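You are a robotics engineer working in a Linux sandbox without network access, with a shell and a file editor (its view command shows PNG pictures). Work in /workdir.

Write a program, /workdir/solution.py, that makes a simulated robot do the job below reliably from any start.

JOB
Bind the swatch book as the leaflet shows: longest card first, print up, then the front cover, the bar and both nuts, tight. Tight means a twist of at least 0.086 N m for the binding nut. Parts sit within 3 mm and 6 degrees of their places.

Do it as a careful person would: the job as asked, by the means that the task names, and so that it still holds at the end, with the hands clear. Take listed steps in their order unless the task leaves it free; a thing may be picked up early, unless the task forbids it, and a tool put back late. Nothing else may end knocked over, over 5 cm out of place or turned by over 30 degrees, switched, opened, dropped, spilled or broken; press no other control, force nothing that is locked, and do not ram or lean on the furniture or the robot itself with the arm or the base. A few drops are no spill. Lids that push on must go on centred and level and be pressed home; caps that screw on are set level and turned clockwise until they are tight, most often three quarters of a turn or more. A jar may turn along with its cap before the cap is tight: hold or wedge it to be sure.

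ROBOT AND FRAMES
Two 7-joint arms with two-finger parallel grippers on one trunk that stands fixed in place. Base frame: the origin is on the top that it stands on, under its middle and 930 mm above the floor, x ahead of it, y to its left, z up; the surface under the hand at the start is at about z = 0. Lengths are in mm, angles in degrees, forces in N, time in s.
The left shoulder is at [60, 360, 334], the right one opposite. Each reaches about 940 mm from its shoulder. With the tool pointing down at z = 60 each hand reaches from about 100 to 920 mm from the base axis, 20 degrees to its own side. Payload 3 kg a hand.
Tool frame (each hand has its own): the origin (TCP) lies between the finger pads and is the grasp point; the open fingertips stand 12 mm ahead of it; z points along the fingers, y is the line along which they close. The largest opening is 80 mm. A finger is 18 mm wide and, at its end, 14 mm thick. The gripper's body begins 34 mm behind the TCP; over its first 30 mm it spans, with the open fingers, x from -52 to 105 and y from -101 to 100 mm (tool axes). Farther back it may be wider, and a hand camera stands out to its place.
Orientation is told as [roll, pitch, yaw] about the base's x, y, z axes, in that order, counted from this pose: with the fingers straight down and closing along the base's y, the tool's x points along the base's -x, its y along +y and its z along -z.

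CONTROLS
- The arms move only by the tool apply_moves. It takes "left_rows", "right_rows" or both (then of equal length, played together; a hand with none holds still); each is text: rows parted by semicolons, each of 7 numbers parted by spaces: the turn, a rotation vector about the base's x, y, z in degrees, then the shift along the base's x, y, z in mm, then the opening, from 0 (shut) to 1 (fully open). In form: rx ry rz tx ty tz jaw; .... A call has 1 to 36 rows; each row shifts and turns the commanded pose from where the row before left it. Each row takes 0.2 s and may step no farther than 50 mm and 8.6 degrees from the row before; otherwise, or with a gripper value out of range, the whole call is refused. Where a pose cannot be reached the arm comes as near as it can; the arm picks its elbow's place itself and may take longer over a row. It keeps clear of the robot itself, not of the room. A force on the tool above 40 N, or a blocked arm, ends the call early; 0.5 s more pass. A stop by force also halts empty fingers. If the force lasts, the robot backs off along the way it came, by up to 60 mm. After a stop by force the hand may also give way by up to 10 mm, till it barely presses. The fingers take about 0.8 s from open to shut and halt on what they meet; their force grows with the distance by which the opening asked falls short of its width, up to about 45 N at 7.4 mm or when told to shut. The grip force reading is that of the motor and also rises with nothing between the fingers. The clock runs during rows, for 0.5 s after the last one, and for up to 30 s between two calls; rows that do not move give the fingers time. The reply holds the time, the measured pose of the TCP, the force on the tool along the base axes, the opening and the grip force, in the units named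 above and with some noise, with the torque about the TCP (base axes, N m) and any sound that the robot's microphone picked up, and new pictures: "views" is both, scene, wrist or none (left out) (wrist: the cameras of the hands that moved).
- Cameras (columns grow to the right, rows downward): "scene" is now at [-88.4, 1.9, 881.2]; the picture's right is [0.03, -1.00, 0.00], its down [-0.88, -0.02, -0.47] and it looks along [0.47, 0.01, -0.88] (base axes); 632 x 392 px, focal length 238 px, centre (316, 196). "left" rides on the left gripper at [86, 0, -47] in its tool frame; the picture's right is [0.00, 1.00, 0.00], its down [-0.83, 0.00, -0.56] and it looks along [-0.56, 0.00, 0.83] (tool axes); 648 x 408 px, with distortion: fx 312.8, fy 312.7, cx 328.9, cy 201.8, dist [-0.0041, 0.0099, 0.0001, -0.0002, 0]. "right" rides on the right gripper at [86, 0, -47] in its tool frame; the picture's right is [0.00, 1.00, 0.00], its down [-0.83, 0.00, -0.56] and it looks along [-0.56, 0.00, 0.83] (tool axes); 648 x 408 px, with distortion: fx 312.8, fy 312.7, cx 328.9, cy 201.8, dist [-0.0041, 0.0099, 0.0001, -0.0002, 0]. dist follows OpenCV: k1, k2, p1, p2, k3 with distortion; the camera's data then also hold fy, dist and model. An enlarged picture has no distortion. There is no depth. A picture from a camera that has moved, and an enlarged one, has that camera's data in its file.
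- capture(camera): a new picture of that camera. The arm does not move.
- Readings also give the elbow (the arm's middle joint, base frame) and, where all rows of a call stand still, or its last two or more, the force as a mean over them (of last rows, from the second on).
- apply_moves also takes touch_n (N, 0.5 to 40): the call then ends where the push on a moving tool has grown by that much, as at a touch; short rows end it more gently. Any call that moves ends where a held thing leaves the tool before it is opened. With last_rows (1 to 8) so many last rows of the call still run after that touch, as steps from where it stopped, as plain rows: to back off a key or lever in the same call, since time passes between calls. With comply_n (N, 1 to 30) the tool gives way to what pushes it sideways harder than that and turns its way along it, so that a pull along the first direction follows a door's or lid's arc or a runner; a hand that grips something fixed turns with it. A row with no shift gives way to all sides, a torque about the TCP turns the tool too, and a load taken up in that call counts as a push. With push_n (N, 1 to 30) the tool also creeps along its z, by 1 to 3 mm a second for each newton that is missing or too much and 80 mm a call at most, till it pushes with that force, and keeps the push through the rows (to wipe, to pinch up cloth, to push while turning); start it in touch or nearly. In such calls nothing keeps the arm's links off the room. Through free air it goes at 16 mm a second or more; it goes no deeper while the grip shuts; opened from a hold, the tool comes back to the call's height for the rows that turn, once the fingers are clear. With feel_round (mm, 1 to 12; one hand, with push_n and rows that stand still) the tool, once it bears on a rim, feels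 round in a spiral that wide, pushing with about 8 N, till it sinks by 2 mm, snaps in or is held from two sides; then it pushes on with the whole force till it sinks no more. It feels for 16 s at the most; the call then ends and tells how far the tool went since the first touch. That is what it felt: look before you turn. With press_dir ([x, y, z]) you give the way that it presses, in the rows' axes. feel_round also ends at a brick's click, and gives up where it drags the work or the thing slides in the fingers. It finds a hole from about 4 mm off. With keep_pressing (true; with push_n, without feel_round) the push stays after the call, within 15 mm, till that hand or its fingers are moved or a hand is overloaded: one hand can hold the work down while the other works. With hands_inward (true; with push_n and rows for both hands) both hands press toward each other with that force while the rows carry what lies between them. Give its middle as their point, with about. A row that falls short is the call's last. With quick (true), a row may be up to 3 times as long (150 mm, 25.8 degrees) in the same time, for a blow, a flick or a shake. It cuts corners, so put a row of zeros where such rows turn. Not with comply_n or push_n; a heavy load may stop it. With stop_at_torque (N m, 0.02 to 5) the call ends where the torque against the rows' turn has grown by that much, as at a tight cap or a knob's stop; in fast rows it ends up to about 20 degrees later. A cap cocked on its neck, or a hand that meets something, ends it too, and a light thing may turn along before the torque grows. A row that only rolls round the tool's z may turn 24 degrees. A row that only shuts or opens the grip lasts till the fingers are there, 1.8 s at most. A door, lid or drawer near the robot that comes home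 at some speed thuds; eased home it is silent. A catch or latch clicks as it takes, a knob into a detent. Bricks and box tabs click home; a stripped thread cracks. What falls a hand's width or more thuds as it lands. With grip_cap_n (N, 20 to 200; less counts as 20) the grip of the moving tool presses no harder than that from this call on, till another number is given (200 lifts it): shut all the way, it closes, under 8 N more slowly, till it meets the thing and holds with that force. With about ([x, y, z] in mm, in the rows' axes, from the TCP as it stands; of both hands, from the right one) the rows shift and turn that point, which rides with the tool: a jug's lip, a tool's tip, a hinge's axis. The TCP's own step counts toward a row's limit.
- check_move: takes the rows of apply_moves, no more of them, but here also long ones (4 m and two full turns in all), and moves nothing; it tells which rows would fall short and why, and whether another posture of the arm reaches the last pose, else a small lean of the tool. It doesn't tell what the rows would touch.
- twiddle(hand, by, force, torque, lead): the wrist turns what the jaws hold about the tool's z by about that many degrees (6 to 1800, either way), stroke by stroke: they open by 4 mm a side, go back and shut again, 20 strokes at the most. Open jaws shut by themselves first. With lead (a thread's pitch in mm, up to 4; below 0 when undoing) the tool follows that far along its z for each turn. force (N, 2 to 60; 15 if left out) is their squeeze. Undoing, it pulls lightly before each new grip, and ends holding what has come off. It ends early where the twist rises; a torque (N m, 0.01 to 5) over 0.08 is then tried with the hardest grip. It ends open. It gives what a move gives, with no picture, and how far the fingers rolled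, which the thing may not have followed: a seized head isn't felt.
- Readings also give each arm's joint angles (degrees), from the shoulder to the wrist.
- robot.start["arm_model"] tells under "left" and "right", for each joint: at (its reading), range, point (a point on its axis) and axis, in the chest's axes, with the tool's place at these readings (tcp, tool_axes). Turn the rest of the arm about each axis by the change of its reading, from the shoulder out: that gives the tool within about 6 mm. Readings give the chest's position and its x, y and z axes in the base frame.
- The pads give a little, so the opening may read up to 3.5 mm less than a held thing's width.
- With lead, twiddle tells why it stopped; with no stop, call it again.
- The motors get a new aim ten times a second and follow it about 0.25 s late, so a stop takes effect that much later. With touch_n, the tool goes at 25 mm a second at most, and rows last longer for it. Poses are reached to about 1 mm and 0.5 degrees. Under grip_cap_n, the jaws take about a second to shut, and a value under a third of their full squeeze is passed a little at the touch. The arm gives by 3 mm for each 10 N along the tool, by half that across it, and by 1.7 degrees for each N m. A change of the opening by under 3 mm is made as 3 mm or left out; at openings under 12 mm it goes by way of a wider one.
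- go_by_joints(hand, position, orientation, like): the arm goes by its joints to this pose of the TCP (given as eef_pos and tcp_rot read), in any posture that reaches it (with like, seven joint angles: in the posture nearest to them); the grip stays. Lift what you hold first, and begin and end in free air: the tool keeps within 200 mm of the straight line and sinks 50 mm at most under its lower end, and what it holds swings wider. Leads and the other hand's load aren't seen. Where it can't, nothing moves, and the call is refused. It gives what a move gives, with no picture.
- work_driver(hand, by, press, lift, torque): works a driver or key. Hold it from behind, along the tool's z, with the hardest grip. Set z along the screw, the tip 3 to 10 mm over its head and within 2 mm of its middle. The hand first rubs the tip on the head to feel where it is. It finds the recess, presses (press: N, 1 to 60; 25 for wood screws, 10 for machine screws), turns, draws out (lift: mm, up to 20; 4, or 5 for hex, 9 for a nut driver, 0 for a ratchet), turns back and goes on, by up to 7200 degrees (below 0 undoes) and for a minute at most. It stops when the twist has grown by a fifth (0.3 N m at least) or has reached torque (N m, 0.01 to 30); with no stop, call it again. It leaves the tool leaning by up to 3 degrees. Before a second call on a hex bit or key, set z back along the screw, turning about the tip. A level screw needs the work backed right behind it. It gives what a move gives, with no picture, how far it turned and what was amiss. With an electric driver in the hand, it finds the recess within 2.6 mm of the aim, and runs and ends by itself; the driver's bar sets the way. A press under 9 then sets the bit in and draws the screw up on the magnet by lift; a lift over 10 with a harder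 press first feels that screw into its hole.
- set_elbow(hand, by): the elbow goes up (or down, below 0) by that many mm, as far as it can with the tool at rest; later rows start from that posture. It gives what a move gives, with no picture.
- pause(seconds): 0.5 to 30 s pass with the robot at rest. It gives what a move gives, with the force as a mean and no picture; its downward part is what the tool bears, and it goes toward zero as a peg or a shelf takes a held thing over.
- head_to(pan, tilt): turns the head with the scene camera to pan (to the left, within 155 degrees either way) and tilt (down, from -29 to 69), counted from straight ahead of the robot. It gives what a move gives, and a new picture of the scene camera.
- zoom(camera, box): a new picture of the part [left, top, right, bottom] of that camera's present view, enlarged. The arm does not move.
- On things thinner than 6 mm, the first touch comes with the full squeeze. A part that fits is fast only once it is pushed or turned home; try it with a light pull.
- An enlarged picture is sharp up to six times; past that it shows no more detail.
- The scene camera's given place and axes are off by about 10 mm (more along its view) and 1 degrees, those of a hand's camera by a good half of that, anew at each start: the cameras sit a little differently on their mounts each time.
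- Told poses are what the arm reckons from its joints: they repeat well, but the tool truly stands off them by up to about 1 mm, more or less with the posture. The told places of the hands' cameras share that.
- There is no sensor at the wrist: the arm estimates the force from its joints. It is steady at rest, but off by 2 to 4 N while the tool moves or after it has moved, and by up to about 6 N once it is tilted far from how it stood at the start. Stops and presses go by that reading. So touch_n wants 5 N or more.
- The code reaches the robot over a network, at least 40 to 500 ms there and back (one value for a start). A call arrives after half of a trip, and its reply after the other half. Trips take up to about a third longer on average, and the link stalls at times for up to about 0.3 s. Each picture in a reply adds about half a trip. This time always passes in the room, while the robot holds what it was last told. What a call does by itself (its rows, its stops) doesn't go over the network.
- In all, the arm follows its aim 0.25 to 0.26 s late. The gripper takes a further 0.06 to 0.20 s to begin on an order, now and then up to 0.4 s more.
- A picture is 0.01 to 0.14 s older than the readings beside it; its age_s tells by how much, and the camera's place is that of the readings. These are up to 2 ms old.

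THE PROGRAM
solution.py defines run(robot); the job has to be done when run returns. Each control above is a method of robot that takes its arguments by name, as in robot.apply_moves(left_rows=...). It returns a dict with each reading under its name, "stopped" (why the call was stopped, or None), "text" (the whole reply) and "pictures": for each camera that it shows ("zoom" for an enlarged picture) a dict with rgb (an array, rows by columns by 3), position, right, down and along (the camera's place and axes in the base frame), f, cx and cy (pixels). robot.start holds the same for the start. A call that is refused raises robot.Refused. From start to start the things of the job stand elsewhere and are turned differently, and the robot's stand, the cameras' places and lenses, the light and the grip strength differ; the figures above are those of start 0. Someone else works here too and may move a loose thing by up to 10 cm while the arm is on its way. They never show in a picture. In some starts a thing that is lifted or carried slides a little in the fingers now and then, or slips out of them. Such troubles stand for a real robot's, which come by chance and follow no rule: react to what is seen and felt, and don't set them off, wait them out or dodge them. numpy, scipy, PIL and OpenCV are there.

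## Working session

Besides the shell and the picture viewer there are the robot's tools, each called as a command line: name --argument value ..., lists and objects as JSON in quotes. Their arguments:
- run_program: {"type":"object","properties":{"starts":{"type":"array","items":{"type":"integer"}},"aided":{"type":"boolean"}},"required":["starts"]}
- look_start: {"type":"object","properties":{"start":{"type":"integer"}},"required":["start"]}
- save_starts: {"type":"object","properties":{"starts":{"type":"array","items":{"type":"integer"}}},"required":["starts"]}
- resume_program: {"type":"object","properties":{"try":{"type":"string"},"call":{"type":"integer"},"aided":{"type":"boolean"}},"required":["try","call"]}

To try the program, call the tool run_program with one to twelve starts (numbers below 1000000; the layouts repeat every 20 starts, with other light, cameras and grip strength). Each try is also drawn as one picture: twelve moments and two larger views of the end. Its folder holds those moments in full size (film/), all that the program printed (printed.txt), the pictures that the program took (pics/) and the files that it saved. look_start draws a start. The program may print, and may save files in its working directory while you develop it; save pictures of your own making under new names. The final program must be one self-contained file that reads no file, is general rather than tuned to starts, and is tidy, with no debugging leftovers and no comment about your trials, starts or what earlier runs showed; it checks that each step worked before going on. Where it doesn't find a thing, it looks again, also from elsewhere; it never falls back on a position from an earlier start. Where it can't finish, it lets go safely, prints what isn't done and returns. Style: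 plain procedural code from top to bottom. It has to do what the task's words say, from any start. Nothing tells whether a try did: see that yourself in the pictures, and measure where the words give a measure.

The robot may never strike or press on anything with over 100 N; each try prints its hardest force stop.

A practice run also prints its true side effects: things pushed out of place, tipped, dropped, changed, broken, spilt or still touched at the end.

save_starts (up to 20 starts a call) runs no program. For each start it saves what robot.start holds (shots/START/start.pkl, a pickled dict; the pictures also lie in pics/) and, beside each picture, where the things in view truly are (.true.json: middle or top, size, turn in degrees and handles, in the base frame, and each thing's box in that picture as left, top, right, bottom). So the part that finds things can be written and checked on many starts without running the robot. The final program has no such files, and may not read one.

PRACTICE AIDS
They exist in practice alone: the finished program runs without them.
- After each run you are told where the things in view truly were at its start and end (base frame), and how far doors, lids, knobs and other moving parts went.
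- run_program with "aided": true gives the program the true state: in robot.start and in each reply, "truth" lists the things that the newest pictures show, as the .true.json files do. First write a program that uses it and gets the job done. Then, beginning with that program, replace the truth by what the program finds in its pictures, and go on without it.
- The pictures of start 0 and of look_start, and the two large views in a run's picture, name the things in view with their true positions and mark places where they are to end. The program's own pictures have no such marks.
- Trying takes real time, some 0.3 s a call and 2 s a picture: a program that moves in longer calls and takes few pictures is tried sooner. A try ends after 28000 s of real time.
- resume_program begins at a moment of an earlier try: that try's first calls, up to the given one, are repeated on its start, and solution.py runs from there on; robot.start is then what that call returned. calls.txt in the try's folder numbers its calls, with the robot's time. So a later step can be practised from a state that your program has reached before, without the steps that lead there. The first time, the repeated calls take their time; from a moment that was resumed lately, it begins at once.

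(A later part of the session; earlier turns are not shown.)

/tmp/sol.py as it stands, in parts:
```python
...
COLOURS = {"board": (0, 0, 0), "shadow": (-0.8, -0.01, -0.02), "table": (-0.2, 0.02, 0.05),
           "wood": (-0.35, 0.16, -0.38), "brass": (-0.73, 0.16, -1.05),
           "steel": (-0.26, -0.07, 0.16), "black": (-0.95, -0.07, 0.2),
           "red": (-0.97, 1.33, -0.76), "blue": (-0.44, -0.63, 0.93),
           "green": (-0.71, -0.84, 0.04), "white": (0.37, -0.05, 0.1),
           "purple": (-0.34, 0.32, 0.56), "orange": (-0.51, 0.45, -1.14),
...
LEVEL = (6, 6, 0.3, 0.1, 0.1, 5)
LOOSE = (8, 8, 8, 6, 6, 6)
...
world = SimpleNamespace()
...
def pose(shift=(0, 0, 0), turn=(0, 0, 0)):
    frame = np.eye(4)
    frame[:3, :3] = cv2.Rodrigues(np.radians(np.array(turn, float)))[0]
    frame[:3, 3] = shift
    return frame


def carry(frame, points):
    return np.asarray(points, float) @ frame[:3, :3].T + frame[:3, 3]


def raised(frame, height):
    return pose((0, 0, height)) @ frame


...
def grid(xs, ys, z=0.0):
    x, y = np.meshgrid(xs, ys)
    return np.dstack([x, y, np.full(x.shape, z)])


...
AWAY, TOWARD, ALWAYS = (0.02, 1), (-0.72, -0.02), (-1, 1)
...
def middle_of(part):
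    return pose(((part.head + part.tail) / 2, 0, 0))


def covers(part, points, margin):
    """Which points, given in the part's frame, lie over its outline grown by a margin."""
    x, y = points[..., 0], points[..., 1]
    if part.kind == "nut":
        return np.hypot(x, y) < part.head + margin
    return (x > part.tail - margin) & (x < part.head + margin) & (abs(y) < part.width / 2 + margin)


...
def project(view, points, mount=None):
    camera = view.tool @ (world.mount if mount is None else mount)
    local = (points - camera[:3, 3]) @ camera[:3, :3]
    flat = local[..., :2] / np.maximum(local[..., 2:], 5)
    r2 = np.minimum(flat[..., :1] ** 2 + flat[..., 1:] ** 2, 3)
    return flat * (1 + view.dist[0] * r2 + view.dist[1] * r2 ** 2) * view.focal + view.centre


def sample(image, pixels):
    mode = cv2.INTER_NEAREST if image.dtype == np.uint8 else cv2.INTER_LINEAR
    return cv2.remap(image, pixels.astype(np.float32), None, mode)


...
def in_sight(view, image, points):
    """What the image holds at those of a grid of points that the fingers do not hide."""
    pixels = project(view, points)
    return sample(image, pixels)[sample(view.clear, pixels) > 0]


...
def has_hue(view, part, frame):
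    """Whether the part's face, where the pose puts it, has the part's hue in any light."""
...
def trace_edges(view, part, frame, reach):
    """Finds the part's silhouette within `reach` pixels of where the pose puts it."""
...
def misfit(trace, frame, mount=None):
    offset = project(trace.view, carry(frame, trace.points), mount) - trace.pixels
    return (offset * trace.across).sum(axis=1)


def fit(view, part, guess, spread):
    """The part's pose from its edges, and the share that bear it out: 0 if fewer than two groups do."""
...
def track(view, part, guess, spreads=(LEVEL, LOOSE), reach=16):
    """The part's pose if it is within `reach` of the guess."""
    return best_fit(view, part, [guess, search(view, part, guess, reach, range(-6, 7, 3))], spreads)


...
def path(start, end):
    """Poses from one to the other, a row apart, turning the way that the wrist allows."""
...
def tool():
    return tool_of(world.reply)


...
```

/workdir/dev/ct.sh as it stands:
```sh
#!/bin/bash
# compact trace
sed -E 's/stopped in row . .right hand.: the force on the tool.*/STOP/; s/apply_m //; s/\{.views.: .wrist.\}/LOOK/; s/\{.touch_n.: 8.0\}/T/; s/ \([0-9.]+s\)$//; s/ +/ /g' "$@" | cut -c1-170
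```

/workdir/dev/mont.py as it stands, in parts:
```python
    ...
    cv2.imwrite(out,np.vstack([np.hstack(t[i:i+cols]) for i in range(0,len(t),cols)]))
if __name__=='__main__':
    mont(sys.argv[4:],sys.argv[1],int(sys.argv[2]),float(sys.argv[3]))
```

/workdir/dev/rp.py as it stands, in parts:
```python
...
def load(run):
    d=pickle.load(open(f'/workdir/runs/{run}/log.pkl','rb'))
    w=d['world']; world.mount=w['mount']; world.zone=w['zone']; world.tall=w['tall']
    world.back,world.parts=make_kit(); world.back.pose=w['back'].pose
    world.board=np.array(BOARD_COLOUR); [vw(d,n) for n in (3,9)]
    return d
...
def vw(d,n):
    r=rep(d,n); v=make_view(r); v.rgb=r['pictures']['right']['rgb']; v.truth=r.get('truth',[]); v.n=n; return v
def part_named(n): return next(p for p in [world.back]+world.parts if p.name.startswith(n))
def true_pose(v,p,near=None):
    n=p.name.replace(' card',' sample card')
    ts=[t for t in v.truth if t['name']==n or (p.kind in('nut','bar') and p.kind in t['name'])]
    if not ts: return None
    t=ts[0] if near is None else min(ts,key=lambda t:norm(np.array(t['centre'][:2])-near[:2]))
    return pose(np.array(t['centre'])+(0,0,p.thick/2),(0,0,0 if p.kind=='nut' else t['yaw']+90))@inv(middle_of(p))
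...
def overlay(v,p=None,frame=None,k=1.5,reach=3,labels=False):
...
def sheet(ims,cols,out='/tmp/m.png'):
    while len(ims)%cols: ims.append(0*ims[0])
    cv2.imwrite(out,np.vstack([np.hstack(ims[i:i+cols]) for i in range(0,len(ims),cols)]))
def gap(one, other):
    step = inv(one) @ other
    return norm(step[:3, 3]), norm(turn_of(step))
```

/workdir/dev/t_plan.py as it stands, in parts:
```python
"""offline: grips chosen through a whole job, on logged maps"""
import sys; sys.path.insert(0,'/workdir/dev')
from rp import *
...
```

View /tmp/m.png

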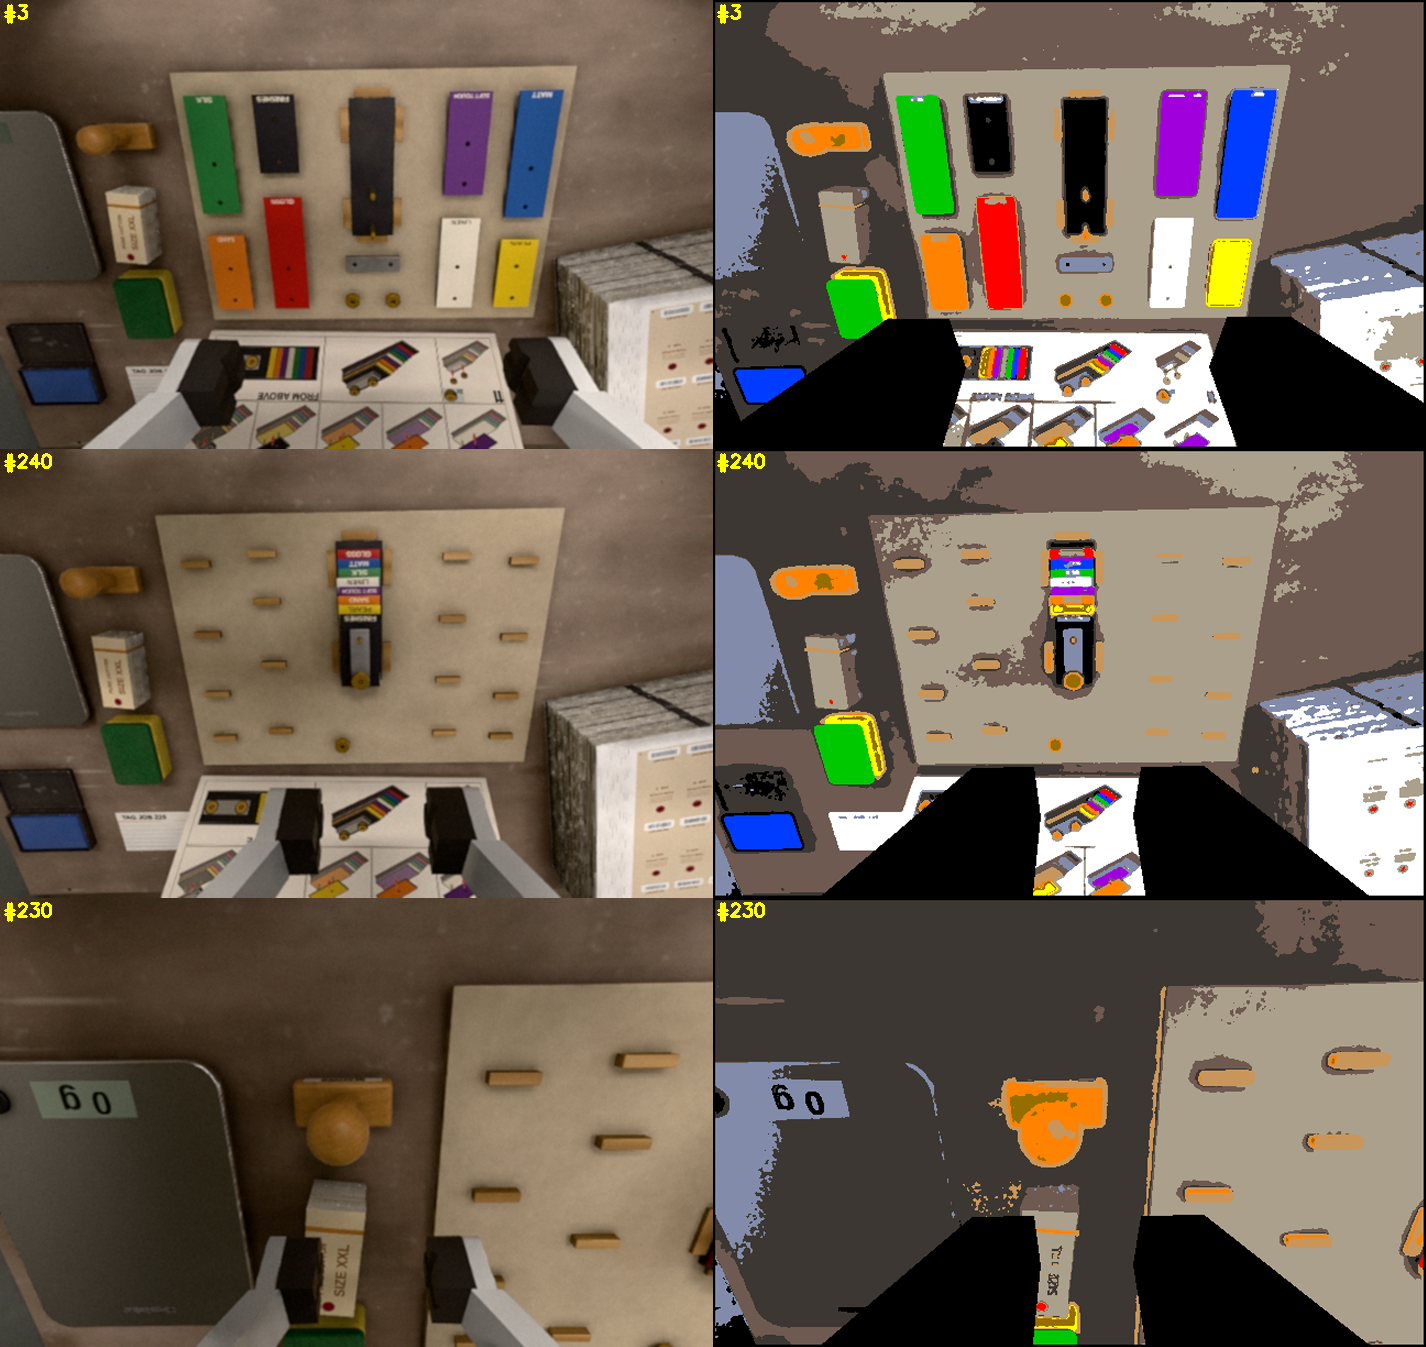

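```bash
cd /workdir && export OMP_NUM_THREADS=1 && ls runs/*/log.pkl | wc -l && cat > dev/t_margin.py <<'EOF'
"""true score against best false score of the wide search, in the first lookout of every logged try"""
import sys,glob; sys.path.insert(0,'/workdir/dev')
from rp import *
CN=list(COLOURS)
def scores(view,part,colours,halo_colours=None):
    step=3.0; reach=330
    around = raised(world.zone, part.rest) @ inv(middle_of(part))
    own = int((np.hypot(part.head - part.tail, part.width) / 2 + 9) / step)
    ticks = step * np.arange(-own - int(reach / step), own + int(reach / step) + 1)
    centre = around @ middle_of(part)
    points = carry(centre, grid(ticks, ticks, -part.thick / 3))
    pixels = project(view, points); seen = sample(view.clear, pixels) > 0; lab=sample(view.labels,pixels)
    def sg(cs):
        match=seen&np.isin(lab,[CN.index(c) for c in cs])
        if part.kind == "nut": match = cv2.morphologyEx(np.uint8(match), cv2.MORPH_CLOSE, np.ones((int(7.5 / step) | 1,) * 2))
        return np.float32(seen) * np.where(match, np.float32(1), np.float32(-1))
    s1=sg(colours); s2=sg(halo_colours or colours)
    patch = grid(step * np.arange(-own, own + 1), step * np.arange(-own, own + 1))
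    out=None
    for turn in [0] if part.kind == "nut" else range(-180,0,6):
        local = carry(middle_of(part) @ pose(turn=(0, 0, -turn)), patch)
        inside = covers(part, local, -1); halo = covers(part, local, 8) & ~covers(part, local, 2)
        sc=cv2.filter2D(s1,-1,np.float32(inside/inside.sum()))-cv2.filter2D(s2,-1,np.float32(.6*halo/halo.sum()))
        out=sc if out is None else np.maximum(out,sc)
    return out[own:-own,own:-own],points[own:-own,own:-own,:2]
REL={'red':(110,-112),'blue':(-15,190),'green':(-20,-190),'white':(125,112),'purple':(-30,112),'orange':(135,-190),'yellow':(140,190),'front':(-45,-112),'bar':(125,0),'back':(0,0)}
if __name__=='__main__':
  for f in sorted(glob.glob('/workdir/runs/*/log.pkl')):
    run=f.split('/')[-2]
    try: d=load(run)
    except Exception as e: continue
    v=vw(d,3); b=(world.back.pose@middle_of(world.back))[:2,3]
    line=run+' '
    p=part_named('outer')
    for cs,hs in ((['brass'],None),(['brass','orange'],None),(['brass'],['brass','orange','wood']),(['brass','orange'],['brass','orange','wood','yellow'])):
        sc,xy=scores(v,p,cs,hs)
        near=(abs(xy[...,0]-b[0]-170)<40)&(abs(xy[...,1]-b[1])<75)
        s=np.where(near,sc,-9); i=np.unravel_index(s.argmax(),s.shape); s2=np.where(norm(xy-xy[i],axis=2)>18,s,-9)
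        fs=np.where(near,-9,sc); j=np.unravel_index(fs.argmax(),s.shape)
        line+=f'| {s.max():.2f} {s2.max():.2f} F{fs.max():5.2f} {int(xy[j][0]-b[0]):4d},{int(xy[j][1]-b[1]):4d} '
    print(line,flush=True)
EOF
timeout 550 python3 dev/t_margin.py
```

```text
52
014_start40 | 1.44 1.44 F 1.52  -41,-293 | 1.60 1.56 F 1.29  306,-131 | 1.37 1.29 F 0.71  159,-278 | 1.53 1.43 F 1.18  270,-125 
015_start41 | 1.36 1.28 F 1.20  -46,-292 | 1.60 1.52 F 1.34  319,-109 | 1.27 1.22 F 0.40  190,-277 | 1.54 1.43 F 1.13  322,-109 
015_start42 | 1.52 1.44 F 0.57  142,-281 | 1.60 1.56 F 1.36  304,-152 | 1.39 1.25 F 0.34  217, 177 | 1.49 1.41 F 1.30  304,-152 
015_start43 | 1.52 1.44 F 1.17  -39,-294 | 1.60 1.60 F 1.36  302,-150 | 1.41 1.35 F 0.67  170,-276 | 1.51 1.49 F 1.24  266,-141 
015_start44 | 1.36 1.36 F 0.71  322,-162 | 1.60 1.54 F 1.36  322,-156 | 1.29 1.19 F 0.41  322,-159 | 1.53 1.45 F 1.09  322,-156 
016_start46 | 1.52 1.52 F 0.52  296,-111 | 1.60 1.58 F 1.37  302,-108 | 1.43 1.37 F 0.33  227, 185 | 1.51 1.45 F 1.14  302,-108 
016_start47 | 1.52 1.40 F 0.97  177,-280 | 1.60 1.60 F 1.36  309,-178 | 1.39 1.35 F 0.60  168,-277 | 1.51 1.47 F 1.32  378, 124 
016_start49 | 1.44 1.36 F 0.69  269,-111 | 1.60 1.60 F 1.31  266,-105 | 1.33 1.29 F 0.34  266,-105 | 1.53 1.49 F 1.26  275,-186 
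016_start50 | 1.52 1.44 F 1.02  -39,-292 | 1.60 1.60 F 1.36  311,-136 | 1.43 1.33 F 0.46  140,-280 | 1.51 1.49 F 1.30  311,-136 
016_start51 | 1.52 1.52 F 1.22  -45,-294 | 1.60 1.58 F 1.25  209,-276 | 1.39 1.35 F 0.86  140,-276 | 1.47 1.47 F 1.18  365, 149 
016_start52 | 1.20 1.12 F 1.41  -45,-291 | 1.60 1.36 F 1.17  -45,-261 | 1.20 1.05 F 0.41  -45,-291 | 1.60 1.29 F 0.98  182,-207 
018_start18 | 1.52 1.52 F 0.69  333,-123 | 1.60 1.56 F 1.41  333,-117 | 1.39 1.31 F 0.59  336,-117 | 1.47 1.39 F 1.34  336,-117 
018_start45 | 1.20 1.12 F 1.47  -41,-293 | 1.52 1.52 F 1.39  309,-119 | 1.05 0.99 F 0.55  141,-278 | 1.39 1.37 F 1.14  312,-119 
018_start48 | 1.36 1.20 F 0.95  138,-283 | 1.52 1.52 F 1.36  312,-124 | 1.30 1.11 F 0.64  315,-124 | 1.46 1.43 F 1.15  312,-124 
018_start52 | 1.04 1.04 F 1.10  -43,-291 | 1.52 1.44 F 1.15  -46,-261 | 0.93 0.89 F 0.48  130,-291 | 1.41 1.29 F 0.92   88,-171 
019_start61 | 1.44 1.36 F 0.65  130,-299 | 1.60 1.60 F 1.26  -46,-260 | 1.25 1.21 F 0.50  133,-293 | 1.45 1.39 F 1.07  304,-140 
019_start71 | 1.44 1.36 F 1.25  140,-279 | 1.60 1.52 F 1.17   86,-174 | 1.35 1.23 F 0.81  137,-279 | 1.47 1.43 F 1.02  281,-105 
019_start72 | 1.60 1.52 F 1.32  -45,-292 | 1.60 1.60 F 1.30  194,-277 | 1.45 1.33 F 0.66  206,-277 | 1.45 1.41 F 1.00  -51,-262 
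019_start75 | 1.52 1.44 F 1.29  -47,-291 | 1.58 1.56 F 1.23   87,-207 | 1.41 1.29 F 0.71  138,-276 | 1.49 1.45 F 1.06  183,-207 
019_start78 | 1.36 1.28 F 0.85  331,-124 | 1.54 1.52 F 1.36  334,-118 | 1.19 1.11 F 0.42  334,-121 | 1.43 1.35 F 1.14  316,-196 
020_start62 | 1.44 1.36 F 1.04  -38,-293 | 1.60 1.52 F 1.28  -47,-263 | 1.33 1.15 F 0.33  207,-278 | 1.41 1.39 F 1.12  306,-152 
020_start64 | 1.52 1.44 F 0.85  300,-159 | 1.56 1.53 F 1.36  312,-231 | 1.43 1.22 F 0.48  300,-156 | 1.51 1.36 F 1.23  312,-231 
020_start76 | 1.52 1.52 F 1.41  -41,-297 | 1.60 1.60 F 1.29  312,-132 | 1.41 1.37 F 0.74  138,-279 | 1.49 1.45 F 1.09  285,-126 
020_start92 | 1.52 1.52 F 1.34  205,-275 | 1.60 1.58 F 1.32  205,-275 | 1.35 1.33 F 0.94  154,-275 | 1.43 1.41 F 1.24  373, 108 
021_start65 | 1.52 1.44 F 1.17  139,-277 | 1.60 1.52 F 1.34  304,-118 | 1.44 1.37 F 0.81  136,-277 | 1.53 1.44 F 1.14  286,-148 
021_start66 | 1.60 1.44 F 1.28  -39,-293 | 1.60 1.58 F 1.38  302,-107 | 1.51 1.25 F 0.40  140,-281 | 1.51 1.41 F 1.20  356, 165 
021_start95 | 1.44 1.28 F 1.38  -42,-293 | 1.60 1.52 F 1.26  182,-275 | 1.33 1.21 F 1.11  158,-275 | 1.49 1.44 F 0.96  362, 138 
022_start103 | 1.44 1.36 F 1.20  -42,-292 | 1.60 1.52 F 1.34  299,-151 | 1.35 1.25 F 0.46  266,-145 | 1.49 1.43 F 1.18  302,-151 
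022_start108 | 1.52 1.52 F 1.40  -38,-295 | 1.58 1.56 F 1.32  309,-121 | 1.43 1.41 F 0.54  -38,-295 | 1.51 1.49 F 1.22  294,-151 
022_start109 | 1.28 1.12 F 1.09  296,-111 | 1.58 1.52 F 1.36  296,-105 | 1.19 1.03 F 0.82  296,-108 | 1.51 1.43 F 1.19  296,-108 
022_start111 | 1.44 1.36 F 1.38  -45,-294 | 1.56 1.52 F 1.26  155,-276 | 1.25 1.23 F 1.09  155,-276 | 1.51 1.31 F 1.04   86,-174 
022_start113 | 1.44 1.44 F 1.06  140,-281 | 1.58 1.52 F 1.39  290,-107 | 1.33 1.31 F 0.67  149,-278 | 1.47 1.43 F 1.26  290,-107 
022_start118 | 1.52 1.44 F 0.93  300,-122 | 1.52 1.52 F 1.36  333,-116 | 1.39 1.25 F 0.58  297,-119 | 1.39 1.33 F 1.21  315,-152 
```

```bash
cd /workdir && awk '/place =+ front/{f=1} /place =+ bar/{f=0} f' runs/022_start109/trace.txt | dev/ct.sh | sed -E 's/ F \[[^]]*\]//' | cut -c1-135 | grep -v "LOOK" | head -150
```

```text
 place =========== front cover True book [321.9 55.1 15. ] [ 0. 0. -0.]
 choose_grip [0. 0. 5.9] [ 0. 10. 90.] cost 0.05
#184 324.0 4 [400.0, 55.2, 88.2] [0.0, 9.9, 0.2] w 80.0 
 track bar [399.5 55.5 18.7] [ 0. -0. -90.1] T[400.0, 55.0, 15.0] 0.0 0
 choose_grip [0. 0. 6.1] [ 0. 10. 90.] cost 0.07
#186 328.3 2 T [400.4, 56.7, 25.8] [-0.2, 10.1, -0.2] w 80.0 
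 track bar [400. 55.8 18.6] [ 0. 0. -90.1] T[400.0, 55.0, 15.0] 0.0 0
#188 330.9 1 {'grip_cap_n': 20} [399.8, 55.4, 25.5] [0.1, 10.1, -0.2] w 71.8 
#189 332.4 2 T [400.2, 56.0, 47.7] [0.1, 10.0, -0.2] w 57.6 stopped in row 1 (right hand): the held thing left the tool; the commanded 
 measure_held None
#191 334.9 1 [400.3, 56.0, 47.4] [0.1, 10.0, -0.2] w 79.4 
#192 336.8 5 [399.3, 55.3, 150.6] [0.0, 15.1, 0.3] w 79.4 
 hunt bar [399.5 54.8 18.9] [ 0. -0. -89.8] T[400.0, 54.0, 15.0] 0.0 0
 lay_down LAID bar [399.5 54.8 18.9] [ 0. -0. -89.8]
 choose_grip [0. 0. 6.] [ 0. 10. 90.] cost 0.05
#194 340.1 4 [399.9, 55.1, 88.3] [0.1, 10.0, -0.2] w 79.4 
 track bar [399.7 55. 18.8] [ 0. -0. -90.1] T[400.0, 54.0, 15.0] 0.0 0
 choose_grip [0. 0. 6.1] [ 0. 10. 90.] cost 0.06
#196 344.5 2 T [399.2, 54.9, 25.3] [0.1, 10.0, 0.2] w 79.4 
 track bar [399.8 54.8 18.5] [ 0. 0. -90.1] T[400.0, 54.0, 15.0] 0.0 0
#198 347.1 1 {'grip_cap_n': 20} [399.3, 54.6, 25.3] [0.1, 10.0, 0.2] w 71.8 
#199 350.0 2 T [399.6, 54.1, 82.6] [0.1, 10.0, 0.2] w 71.8 
#200 353.2 12 [322.1, 54.5, 83.0] [-0.1, 10.1, 89.6] w 71.8 
 measure_held None
#202 359.2 12 [398.8, 55.2, 82.1] [0.0, 9.7, 0.6] w 71.8 
 measure_held None
#204 364.8 2 T [398.6, 54.8, 26.2] [-0.1, 9.8, 0.2] w 71.8 
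#205 365.9 1 [398.5, 54.6, 26.0] [0.0, 9.8, -0.3] w 80.0 
#206 367.9 6 [399.0, 55.3, 151.3] [0.1, 15.4, 0.2] w 80.0 
 hunt bar [398.4 55.1 19. ] [ -0. -0. -90.6] T[399.0, 54.0, 15.0] -1.0 0
 lay_down LAID bar [398.4 55.1 19. ] [ -0. -0. -90.6]
 choose_grip [0. 0. 5.9] [ 0. 10. 90.] cost 0.05
#208 371.2 4 [398.9, 54.3, 88.3] [-0.1, 9.8, -0.7] w 80.0 
 track bar [398.8 55. 18.9] [ 0. -0. -90.8] T[399.0, 54.0, 15.0] -1.0 0
 choose_grip [0. 0. 6.] [ 0. 10. 90.] cost 0.06
#210 375.6 2 T [398.6, 55.8, 25.5] [0.1, 10.0, -0.7] w 79.9 
 track bar [398.9 55. 18.7] [ 0. -0. -90.9] T[399.0, 54.0, 15.0] -1.0 0
#212 378.2 1 {'grip_cap_n': 20} [398.6, 55.7, 25.5] [0.1, 9.8, -0.7] w 71.8 
#213 381.1 2 T [398.7, 55.1, 82.2] [0.1, 9.9, -0.7] w 71.8 
#214 384.3 12 [320.5, 55.7, 83.0] [-0.1, 10.1, 90.2] w 71.8 
 measure_held None
#216 390.2 12 [399.0, 55.0, 82.8] [0.1, 10.0, -0.1] w 71.8 
 measure_held None
#218 395.9 2 T [397.9, 56.1, 26.7] [0.1, 9.9, -0.5] w 71.8 
#219 397.0 1 [397.9, 56.1, 26.7] [0.1, 9.9, -0.5] w 80.0 
#220 398.9 6 [398.5, 55.3, 150.0] [0.2, 14.8, -0.1] w 80.0 
 hunt bar [397.5 56. 19. ] [ 0. -0. -90.4] T[398.0, 55.0, 15.0] 0.0 0
 lay_down LAID bar [397.5 56. 19. ] [ 0. -0. -90.4]
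 choose_grip [0. 0. 5.9] [ 0. 10. 90.] cost 0.05
#222 402.1 4 [398.2, 55.6, 88.2] [-0.2, 10.2, -0.3] w 80.0 
 track bar [397.5 56. 18.7] [ 0. -0. -90.4] T[398.0, 55.0, 15.0] 0.0 0
 choose_grip [0. 0. 6.2] [ 0. 10. 90.] cost 0.07
#224 406.5 2 T [397.0, 56.6, 25.5] [0.1, 9.9, -0.2] w 80.0 
 track bar [398.1 56. 18.6] [ 0. -0. -90.6] T[398.0, 55.0, 15.0] 0.0 0
#226 409.0 1 {'grip_cap_n': 20} [397.0, 56.6, 25.6] [0.0, 9.8, -0.2] w 71.8 
#227 411.4 2 T [396.9, 56.2, 70.9] [0.1, 9.8, -0.2] w 59.4 stopped in row 2 (right hand): the held thing left the tool; the commanded p
 measure_held None
#229 413.9 1 [396.8, 56.1, 70.9] [0.1, 9.8, -0.2] w 79.8 
#230 415.4 4 [398.3, 55.9, 150.6] [0.2, 15.1, -0.2] w 79.8 
 hunt bar [397.5 56.8 19. ] [ 0. -0. -90.2] T[398.0, 56.0, 15.0] 0.0 0
 lay_down LAID bar [397.5 56.8 19. ] [ 0. -0. -90.2]
 choose_grip [0. 0. 5.9] [ 0. 10. 90.] cost 0.05
#232 418.6 4 [397.0, 57.1, 88.3] [-0.1, 10.3, 0.2] w 79.8 
 track bar [397.3 56.7 18.7] [ 0. -0. -90.4] T[398.0, 56.0, 15.0] 0.0 0
 choose_grip [0. 0. 6.2] [ 0. 10. 90.] cost 0.07
#234 423.4 2 T [397.6, 56.6, 25.6] [-0.2, 9.8, -0.7] w 79.8 STOP
 track bar [398. 56.6 18.5] [ 0. 0. -90.4] T[398.0, 56.0, 15.0] 0.0 0
#236 425.8 1 {'grip_cap_n': 20} [397.6, 56.6, 25.7] [-0.2, 9.8, -0.7] w 71.8 
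#237 428.8 2 T [397.6, 55.9, 83.1] [-0.2, 9.8, -0.7] w 71.8 
#238 431.9 12 [321.6, 55.1, 84.0] [-0.3, 9.6, 89.4] w 71.8 
 measure_held None
#240 438.0 12 [397.7, 56.2, 83.3] [-0.3, 10.0, -0.4] w 71.5 
 measure_held [-0.3 -0.1 9.2] [-1.2 11.2 88.4]
#242 443.7 2 T [397.0, 57.2, 28.3] [-1.0, 10.9, -2.1] w 71.6 
#243 445.0 1 [397.2, 57.0, 28.4] [-1.3, 11.3, -2.2] w 80.0 
#244 446.9 6 [397.0, 57.0, 150.5] [0.2, 14.8, -0.1] w 80.0 
 hunt bar [396.8 57.2 18.9] [ 0. -0. -91.5] T[397.0, 56.0, 15.0] -2.0 0
 lay_down LAID bar [396.8 57.2 18.9] [ 0. -0. -91.5]
 choose_grip [0. 0. 6.] [ 0. 10. 90.] cost 0.06
#246 450.1 4 [397.0, 57.3, 88.3] [-0.3, 10.2, -1.3] w 80.0 
 track bar [397.2 57.1 18.7] [ 0. -0. -91.7] T[397.0, 56.0, 15.0] -2.0 0
 choose_grip [0. 0. 6.1] [ 0. 10. 90.] cost 0.07
#248 454.5 2 T [397.2, 57.2, 25.4] [0.2, 10.1, -1.7] w 80.0 
 track bar [397.6 56.9 18.6] [ 0. 0. -91.7] T[397.0, 56.0, 15.0] -2.0 0
#250 457.0 1 {'grip_cap_n': 20} [397.4, 57.4, 25.4] [0.1, 10.0, -1.7] w 71.8 
#251 460.0 2 T [397.0, 56.8, 82.7] [0.1, 10.0, -1.7] w 71.8 
#252 463.2 12 [321.8, 54.7, 82.2] [0.3, 10.0, 89.4] w 71.8 
 measure_held None
#254 468.9 12 [397.5, 56.9, 83.4] [0.2, 10.4, -1.2] w 71.8 
 measure_held None
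#256 474.4 2 T [397.0, 57.4, 26.5] [0.4, 10.0, -1.6] w 71.8 
#257 475.5 1 [396.7, 57.7, 26.6] [0.1, 9.8, -1.7] w 80.0 
#258 477.4 6 [396.8, 57.4, 150.3] [0.3, 14.9, 0.3] w 80.0 
 hunt bar [396.3 58. 19.3] [ 2.3 -3.9 -92.8] T[397.0, 57.0, 15.0] -2.0 0
 lay_down LAID bar [396.3 58. 19.3] [ 2.3 -3.9 -92.8]
 choose_grip [0. 0. 9.] [ 0. 10. 90.] cost 0.31
#260 480.8 5 [396.2, 58.5, 92.0] [-4.3, 7.8, -3.4] w 80.0 
 track bar [396.6 57.9 18.9] [ 2.4 -3.8 -94.3] T[397.0, 57.0, 15.0] -2.0 0
 choose_grip [0. 0. 9.3] [ 0. 10. 90.] cost 0.33
#262 485.2 2 T [396.5, 58.6, 28.7] [-3.7, 8.0, -4.8] w 79.9 
 track bar [396.8 57.4 19.6] [ 0.7 -1.9 -91.4] T[397.0, 57.0, 15.0] -2.0 0
#264 487.8 1 {'grip_cap_n': 20} [396.6, 58.7, 28.4] [-3.7, 7.7, -4.8] w 71.6 
#265 490.7 2 T [396.2, 58.3, 85.0] [-3.7, 7.7, -4.8] w 71.6 
#266 493.9 12 [320.5, 54.7, 84.4] [-2.0, 8.7, 86.7] w 71.6 
 measure_held [-0.8 0.7 9.3] [-3.8 7.7 88.7]
#268 497.8 1 [321.2, 56.3, 86.1] [-3.6, 7.7, 88.8] w 71.6 
 measure_held [-0.8 0.7 9.3] [-3.7 7.7 88.7]
#270 500.2 1 T [321.3, 55.6, 68.3] [-3.9, 7.5, 88.7] w 71.6 
 measure_held [-0.9 0.7 9.3] [-3.7 7.7 88.6]
#272 502.6 1 T [321.3, 55.6, 62.0] [-3.9, 7.5, 88.7] w 71.6 STOP
#273 503.8 1 T [321.1, 55.8, 61.6] [-3.7, 7.5, 88.8] w 71.8 STOP
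#274 521.6 4 {'push_n': 5, 'feel_round': 2, 'press_dir': [0, 0, -1]} [322.5, 57.0, 53.9] [-2.5, 7.4, 89.5] w 71.6 ['the right tool went
 measure_held [-0.5 -0.2 8.8] [-2.4 7.7 90.4]
#276 526.1 1 [322.6, 56.9, 54.2] [-2.4, 7.4, 89.4] w 79.9 
 choose_grip [0. 0. 5.5] [ 0. -0. 90.] cost 0.00
#277 527.8 4 [323.4, 54.7, 115.5] [-0.5, -0.2, 90.6] w 80.0 
 track bar [321.1 55.8 46.2] [ 0. -0. -0.4] T[321.0, 56.0, 42.0] 89.0 0
```

```bash
cd /workdir && export OMP_NUM_THREADS=1 && cat > /tmp/a.py <<'EOF'
import sys; sys.path.insert(0,'/workdir/dev')
from rp import *
d=load('022_start109')
p=part_named('bar')
ims=[]
for g,ns in ((197,(201,203)),(235,(239,)),(249,(253,))):
    v=vw(d,g); fr=track(v,p,true_pose(v,p)); held=inv(v.tool)@fr
    for n in ns:
        v=vw(d,n)
        for sp in (LEVEL,LOOSE):
            f,s=fit(v,p,v.tool@held,sp)
            t=trace_edges(v,p,f,3); hits=t.groups[abs(misfit(t,f))<0.9]
            print(n,s,gap(f,v.tool@held),[( (hits==k).sum(),(t.sought==k).sum()) for k in range(3)],has_hue(v,p,f),np.median(in_sight(v,v.tones,carry(f,p.face[None])),axis=0))
        ims.append(overlay(v,p,v.tool@held,k=2)[150:700,250:1100])
sheet(ims,2)
EOF
python3 /tmp/a.py
```

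```text
201 0 (np.float64(0.1225358534396352), np.float64(0.20868104586377514)) [(np.int64(0), np.int64(0)), (np.int64(0), np.int64(0)), (np.int64(37), np.int64(48))] True [ 0.12 -0.11  0.24]
201 0 (np.float64(0.35409616044219494), np.float64(4.909956514693409)) [(np.int64(0), np.int64(0)), (np.int64(0), np.int64(0)), (np.int64(44), np.int64(48))] True [ 0.11 -0.11  0.24]
203 0 (np.float64(0.030317062593325034), np.float64(0.04668784823841398)) [(np.int64(0), np.int64(0)), (np.int64(0), np.int64(0)), (np.int64(46), np.int64(48))] True [-0.35 -0.04  0.12]
203 0 (np.float64(0.02945070727665756), np.float64(0.6085673061016124)) [(np.int64(0), np.int64(0)), (np.int64(0), np.int64(0)), (np.int64(46), np.int64(48))] True [-0.35 -0.04  0.12]
239 0 (np.float64(0.09797619466378028), np.float64(0.1708640912159068)) [(np.int64(0), np.int64(0)), (np.int64(0), np.int64(0)), (np.int64(37), np.int64(48))] True [ 0.11 -0.11  0.24]
239 0 (np.float64(0.27739186436900354), np.float64(4.5701974764715745)) [(np.int64(0), np.int64(0)), (np.int64(0), np.int64(0)), (np.int64(45), np.int64(48))] True [ 0.1  -0.11  0.24]
253 0 (np.float64(0.3444002267069926), np.float64(0.23559700390675564)) [(np.int64(0), np.int64(0)), (np.int64(0), np.int64(0)), (np.int64(38), np.int64(48))] True [ 0.11 -0.11  0.24]
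253 0 (np.float64(0.09666834732781067), np.float64(4.56456438568731)) [(np.int64(0), np.int64(0)), (np.int64(0), np.int64(0)), (np.int64(44), np.int64(48))] True [ 0.1  -0.11  0.24]
```

View /tmp/m.png

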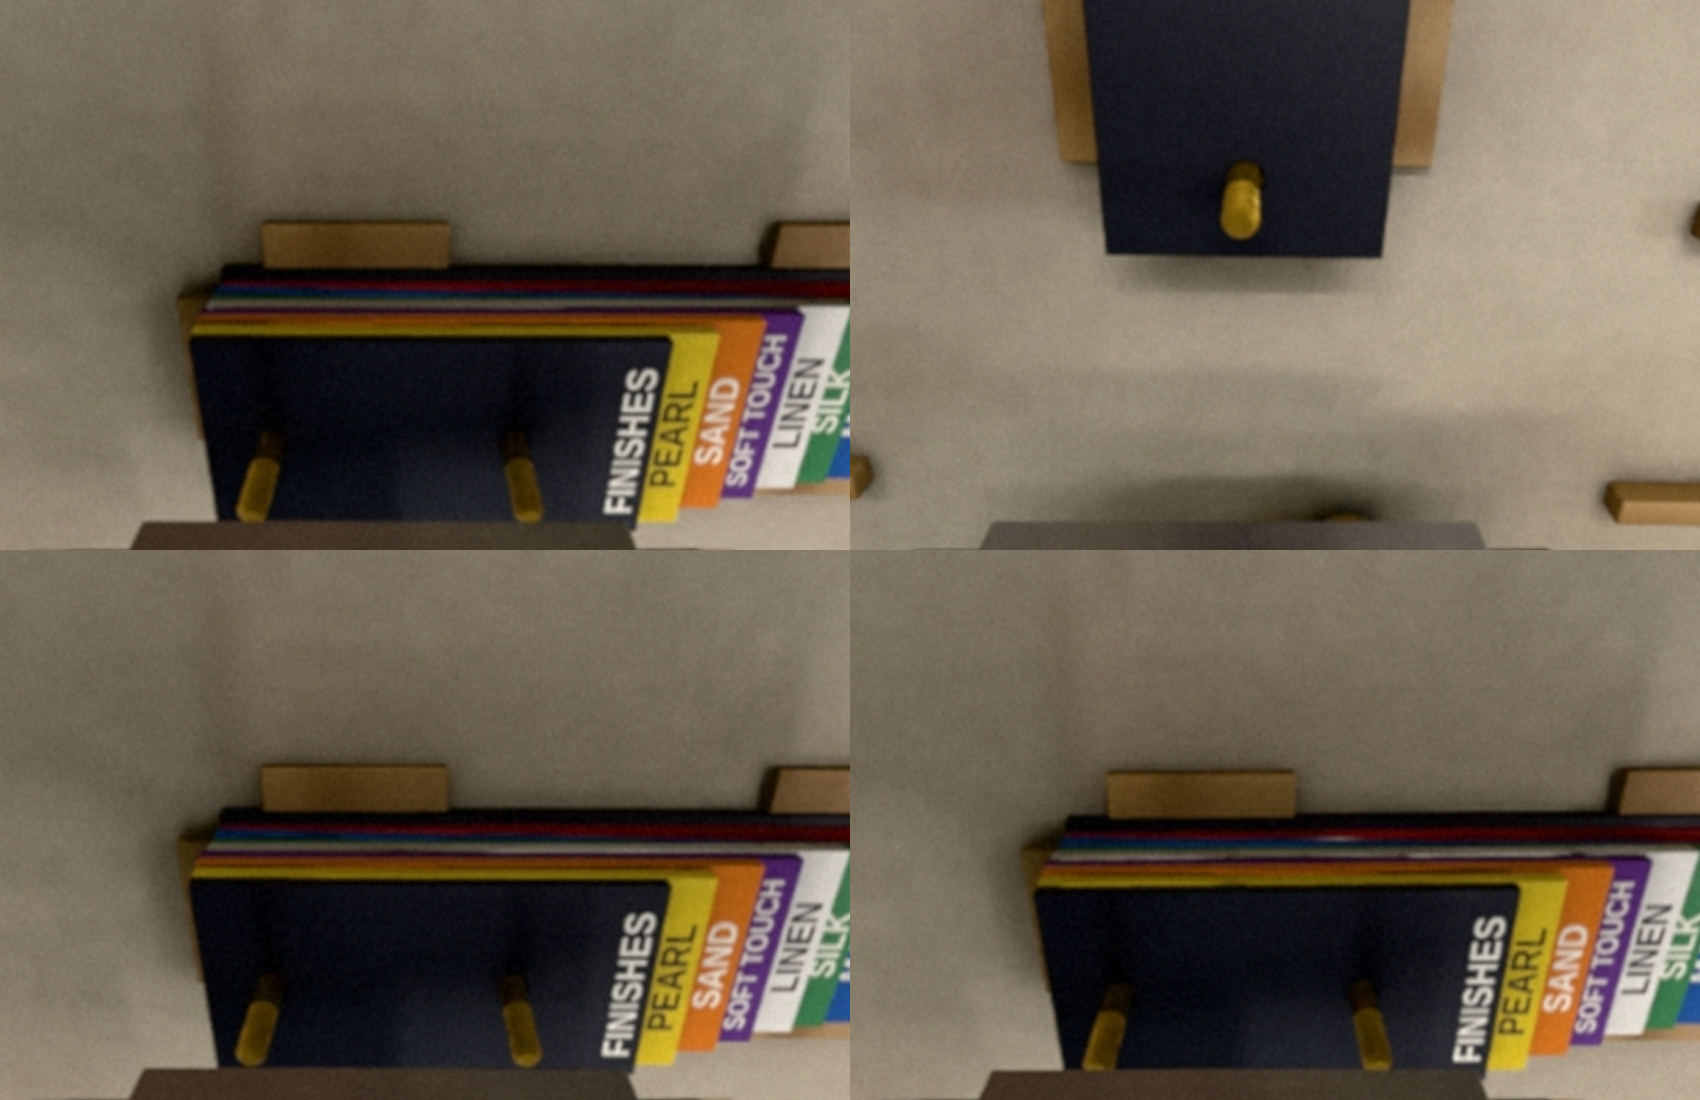

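```bash
cd /workdir && export OMP_NUM_THREADS=1 && cat > /tmp/a.py <<'EOF'
import sys; sys.path.insert(0,'/workdir/dev')
from rp import *
ims=[]
for run,g,ns in (('022_start109',197,(197,201,203)),('022_start113',None,None)):
    d=load(run); p=part_named('bar')
    if g is None:
        L=open(f'/workdir/runs/{run}/trace.txt').read().split('place =========== front cover')[1].split('place =')[0]
        looks=[int(m) for m in re.findall(r"#(\d+) \S+ apply_m 1 \{'views",L)]
        g=looks[1]; ns=looks[1:4]
    v=vw(d,g); fr=track(v,p,true_pose(v,p)); held=inv(v.tool)@fr
    for n in ns:
        v=vw(d,n)
        ims.append(overlay(v,p,v.tool@held,k=1.6)[380:,200:850])
sheet([ims[i] for i in (0,3,1,4,2,5)],2)
EOF
python3 /tmp/a.py
```

```text
(no output)
```

View /tmp/m.png

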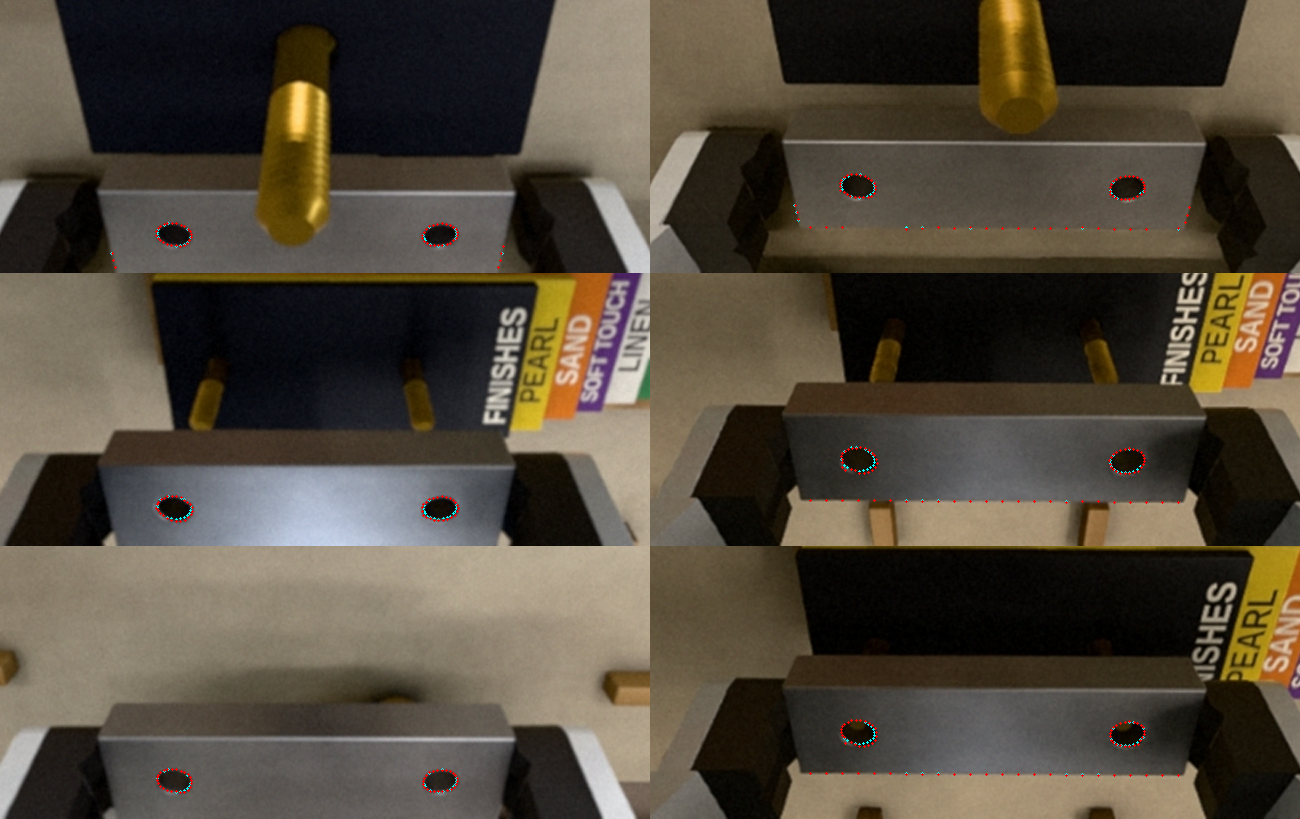

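```bash
cd /workdir && export OMP_NUM_THREADS=1 && cat > dev/t_bar.py <<'EOF'
import sys,glob; sys.path.insert(0,'/workdir/dev')
from rp import *
for f in sorted(glob.glob('/workdir/runs/*/log.pkl')):
    run=f.split('/')[-2]
    T=open(f'/workdir/runs/{run}/trace.txt').read()
    if 'place =========== bar' not in T or 'place =========== front cover' not in T: continue
    try: d=load(run)
    except Exception as e: continue
    p=part_named('bar'); old=p.edges.copy()
    xs=np.arange(-34,36,3)
    crease=np.array([(x,s*11,0,0,s,0,3,*TOWARD) for x in xs for s in(-1,1)]); crease[:,7]=-1
    foot=np.array([(x,s*11,-8,0,s,0,4,*TOWARD) for x in xs for s in(-1,1)]); foot[:,7]=-1
    L=T.split('place =========== front cover')[1].split('place =')[0]
    out=[]
    for m in re.finditer(r"#(\d+) \S+ apply_m 1 \{'views.*\n +(track bar|measure_held) \[([^]]*)\] \[([^]]*)\]",L):
        v=vw(d,int(m[1])); fr=pose(list(map(float,m[3].split()))); fr[:3,:3]=Rotation.from_euler('xyz',list(map(float,m[4].split())),degrees=True).as_matrix()
        if m[2]=='measure_held': fr=v.tool@inv(fr@pose(turn=(0,180,0)))
        p.edges=np.vstack([old,crease,foot]); t=trace_edges(v,p,fr,4); e=misfit(t,fr)
        s=''
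        for g in (3,4):
            k=t.groups==g; s+=f"{np.median(e[k]) if k.any() else 9:4.1f}/{int(9.9*(abs(e[k]-np.median(e[k]))<.7).sum()/max(1,(t.sought==g).sum())) if k.any() else 0}"
        out.append(m[2][0]+s)
    print(run[:3]+run[9:],project(v,carry(v.tool,[(0,0,5.5),(-11,0,5.5)]))[:,1].round(),'|'.join(out[:6]),flush=True)
EOF
timeout 550 python3 dev/t_bar.py 2>&1 | grep -v Warn
```

```text
Traceback (most recent call last):
  File "/workdir/dev/t_bar.py", line 5, in <module>
    T=open(f'/workdir/runs/{run}/trace.txt').read()
      ~~~~^^^^^^^^^^^^^^^^^^^^^^^^^^^^^^^^^^
FileNotFoundError: [Errno 2] No such file or directory: '/workdir/runs/011_start0/trace.txt'
```

```bash
cd /workdir && export OMP_NUM_THREADS=1 && sed -i "s#glob.glob('/workdir/runs/\*/log.pkl')#glob.glob('/workdir/runs/*/trace.txt')#" dev/t_bar.py && timeout 550 python3 dev/t_bar.py 2>&1 | grep -v Warn
```

```text
01541 [309. 328.] t 2.1/9 6.0/9|t 1.9/9-1.7/2|t 0.5/8 1.1/9|t 0.4/7 1.4/9|t 0.2/9 1.7/9|t 0.9/9 6.0/7
01542 [334. 353.] t 0.4/7 0.5/6|t 1.7/9 0.6/6|t 1.0/8 1.5/9|t 1.3/8 1.9/9|t 0.4/6 1.4/9|t 1.3/6 1.5/6
01544 [352. 373.] t 1.7/9 0.5/7|t 2.3/7 0.9/7|t 1.2/7-0.5/2|t 0.7/6 1.4/9|t 0.8/8 1.6/9|t 1.2/5 2.3/9
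01646 [347. 367.] t 0.1/6 0.6/6|t 1.8/9 1.0/5|m 1.0/8 1.4/9|m 1.2/7 1.6/9|m 1.3/7 1.5/5|t 0.8/8 1.2/5
01647 [369. 390.] t 1.4/9 0.5/9|t 1.6/6 1.0/2|m-0.0/6 1.3/9|m 0.3/5 1.8/9|m 0.4/4 2.2/9|t 0.9/9 1.1/7
01649 [334. 355.] t 1.7/6 0.5/6|t 1.8/6-1.9/8|m 0.8/8 1.4/9|m 0.8/7 1.5/9|m 0.4/6 1.4/9|t 1.0/9 1.4/4
01650 [330. 350.] t-0.4/6 1.9/0|t 1.9/9-1.7/7|m 1.1/8 1.2/9|m 1.4/8 1.4/9|m 0.7/7 0.8/9|t 1.1/9 1.5/6
01651 [356. 375.] t-0.0/9-1.9/4|t-0.5/9 0.8/5|m 0.3/6 1.3/9|m 0.2/8 1.5/9|m 0.2/5 1.1/8|t 0.7/9 5.2/4
01972 [346. 365.] t 0.3/6 0.4/6|t 1.6/7-1.5/4|t-0.2/6 0.2/7|t 1.7/6 1.1/2|m 0.9/8 1.6/9|m 0.8/7 1.6/9
02062 [341. 360.] t 2.2/9 0.6/7|t 1.9/9-1.9/5|m 0.2/7 1.3/8|m 0.1/8 1.4/9|m 0.2/8 1.6/9|t 0.6/9 1.6/1
02064 [323. 345.] t-0.1/8 0.5/5|t 1.2/4 1.2/7|t-0.0/7 0.5/4|t 1.3/5 1.4/4|t-0.0/8 0.5/4|t 1.1/5 1.4/9
02092 [338. 358.] t 1.0/2-0.5/0|t 1.9/9-1.9/6|t-0.1/9-2.0/2|t 2.2/2 1.5/1|m 0.3/8 1.3/9|m 0.5/8 1.5/9
022103 [336. 355.] t 2.0/7 6.0/7|t 2.2/9-0.3/1|m 0.8/8 1.3/8|m 0.4/9 1.2/9|m 0.3/9 1.4/9|t 1.1/9 1.6/3
022108 [343. 362.] t-0.2/7 0.4/4|t 2.2/9-1.7/7|m 1.1/8 1.3/9|m 1.1/7 1.4/9|m-0.2/7 0.8/9|t 1.4/9 1.0/4
022109 [385. 403.] t-0.1/6 0.4/7|t 2.2/5-1.5/8|t-0.2/5 0.6/9|t 2.4/5 1.0/7|t-0.4/5 0.5/6|t 2.1/5 3.7/4
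022111 [317. 336.] t 1.9/7 6.0/9|t 2.2/9-0.7/1|m 0.2/8 1.3/8|m 0.1/9 1.4/9|m 0.1/9 1.5/9|t 1.3/9 5.7/5
022113 [354. 374.] t 2.0/9 0.5/4|t 2.1/9-1.7/4|m 0.8/6 1.4/9|m 0.8/6 1.7/9|m 0.3/6 1.7/9|t 1.0/6 0.6/6
022118 [313. 335.] t 0.4/9-0.8/0|t 2.3/8-1.6/4|m 1.5/8 1.3/9|m 1.5/8 1.5/9|m 0.9/7 1.3/9|t 0.9/7 2.5/1
```

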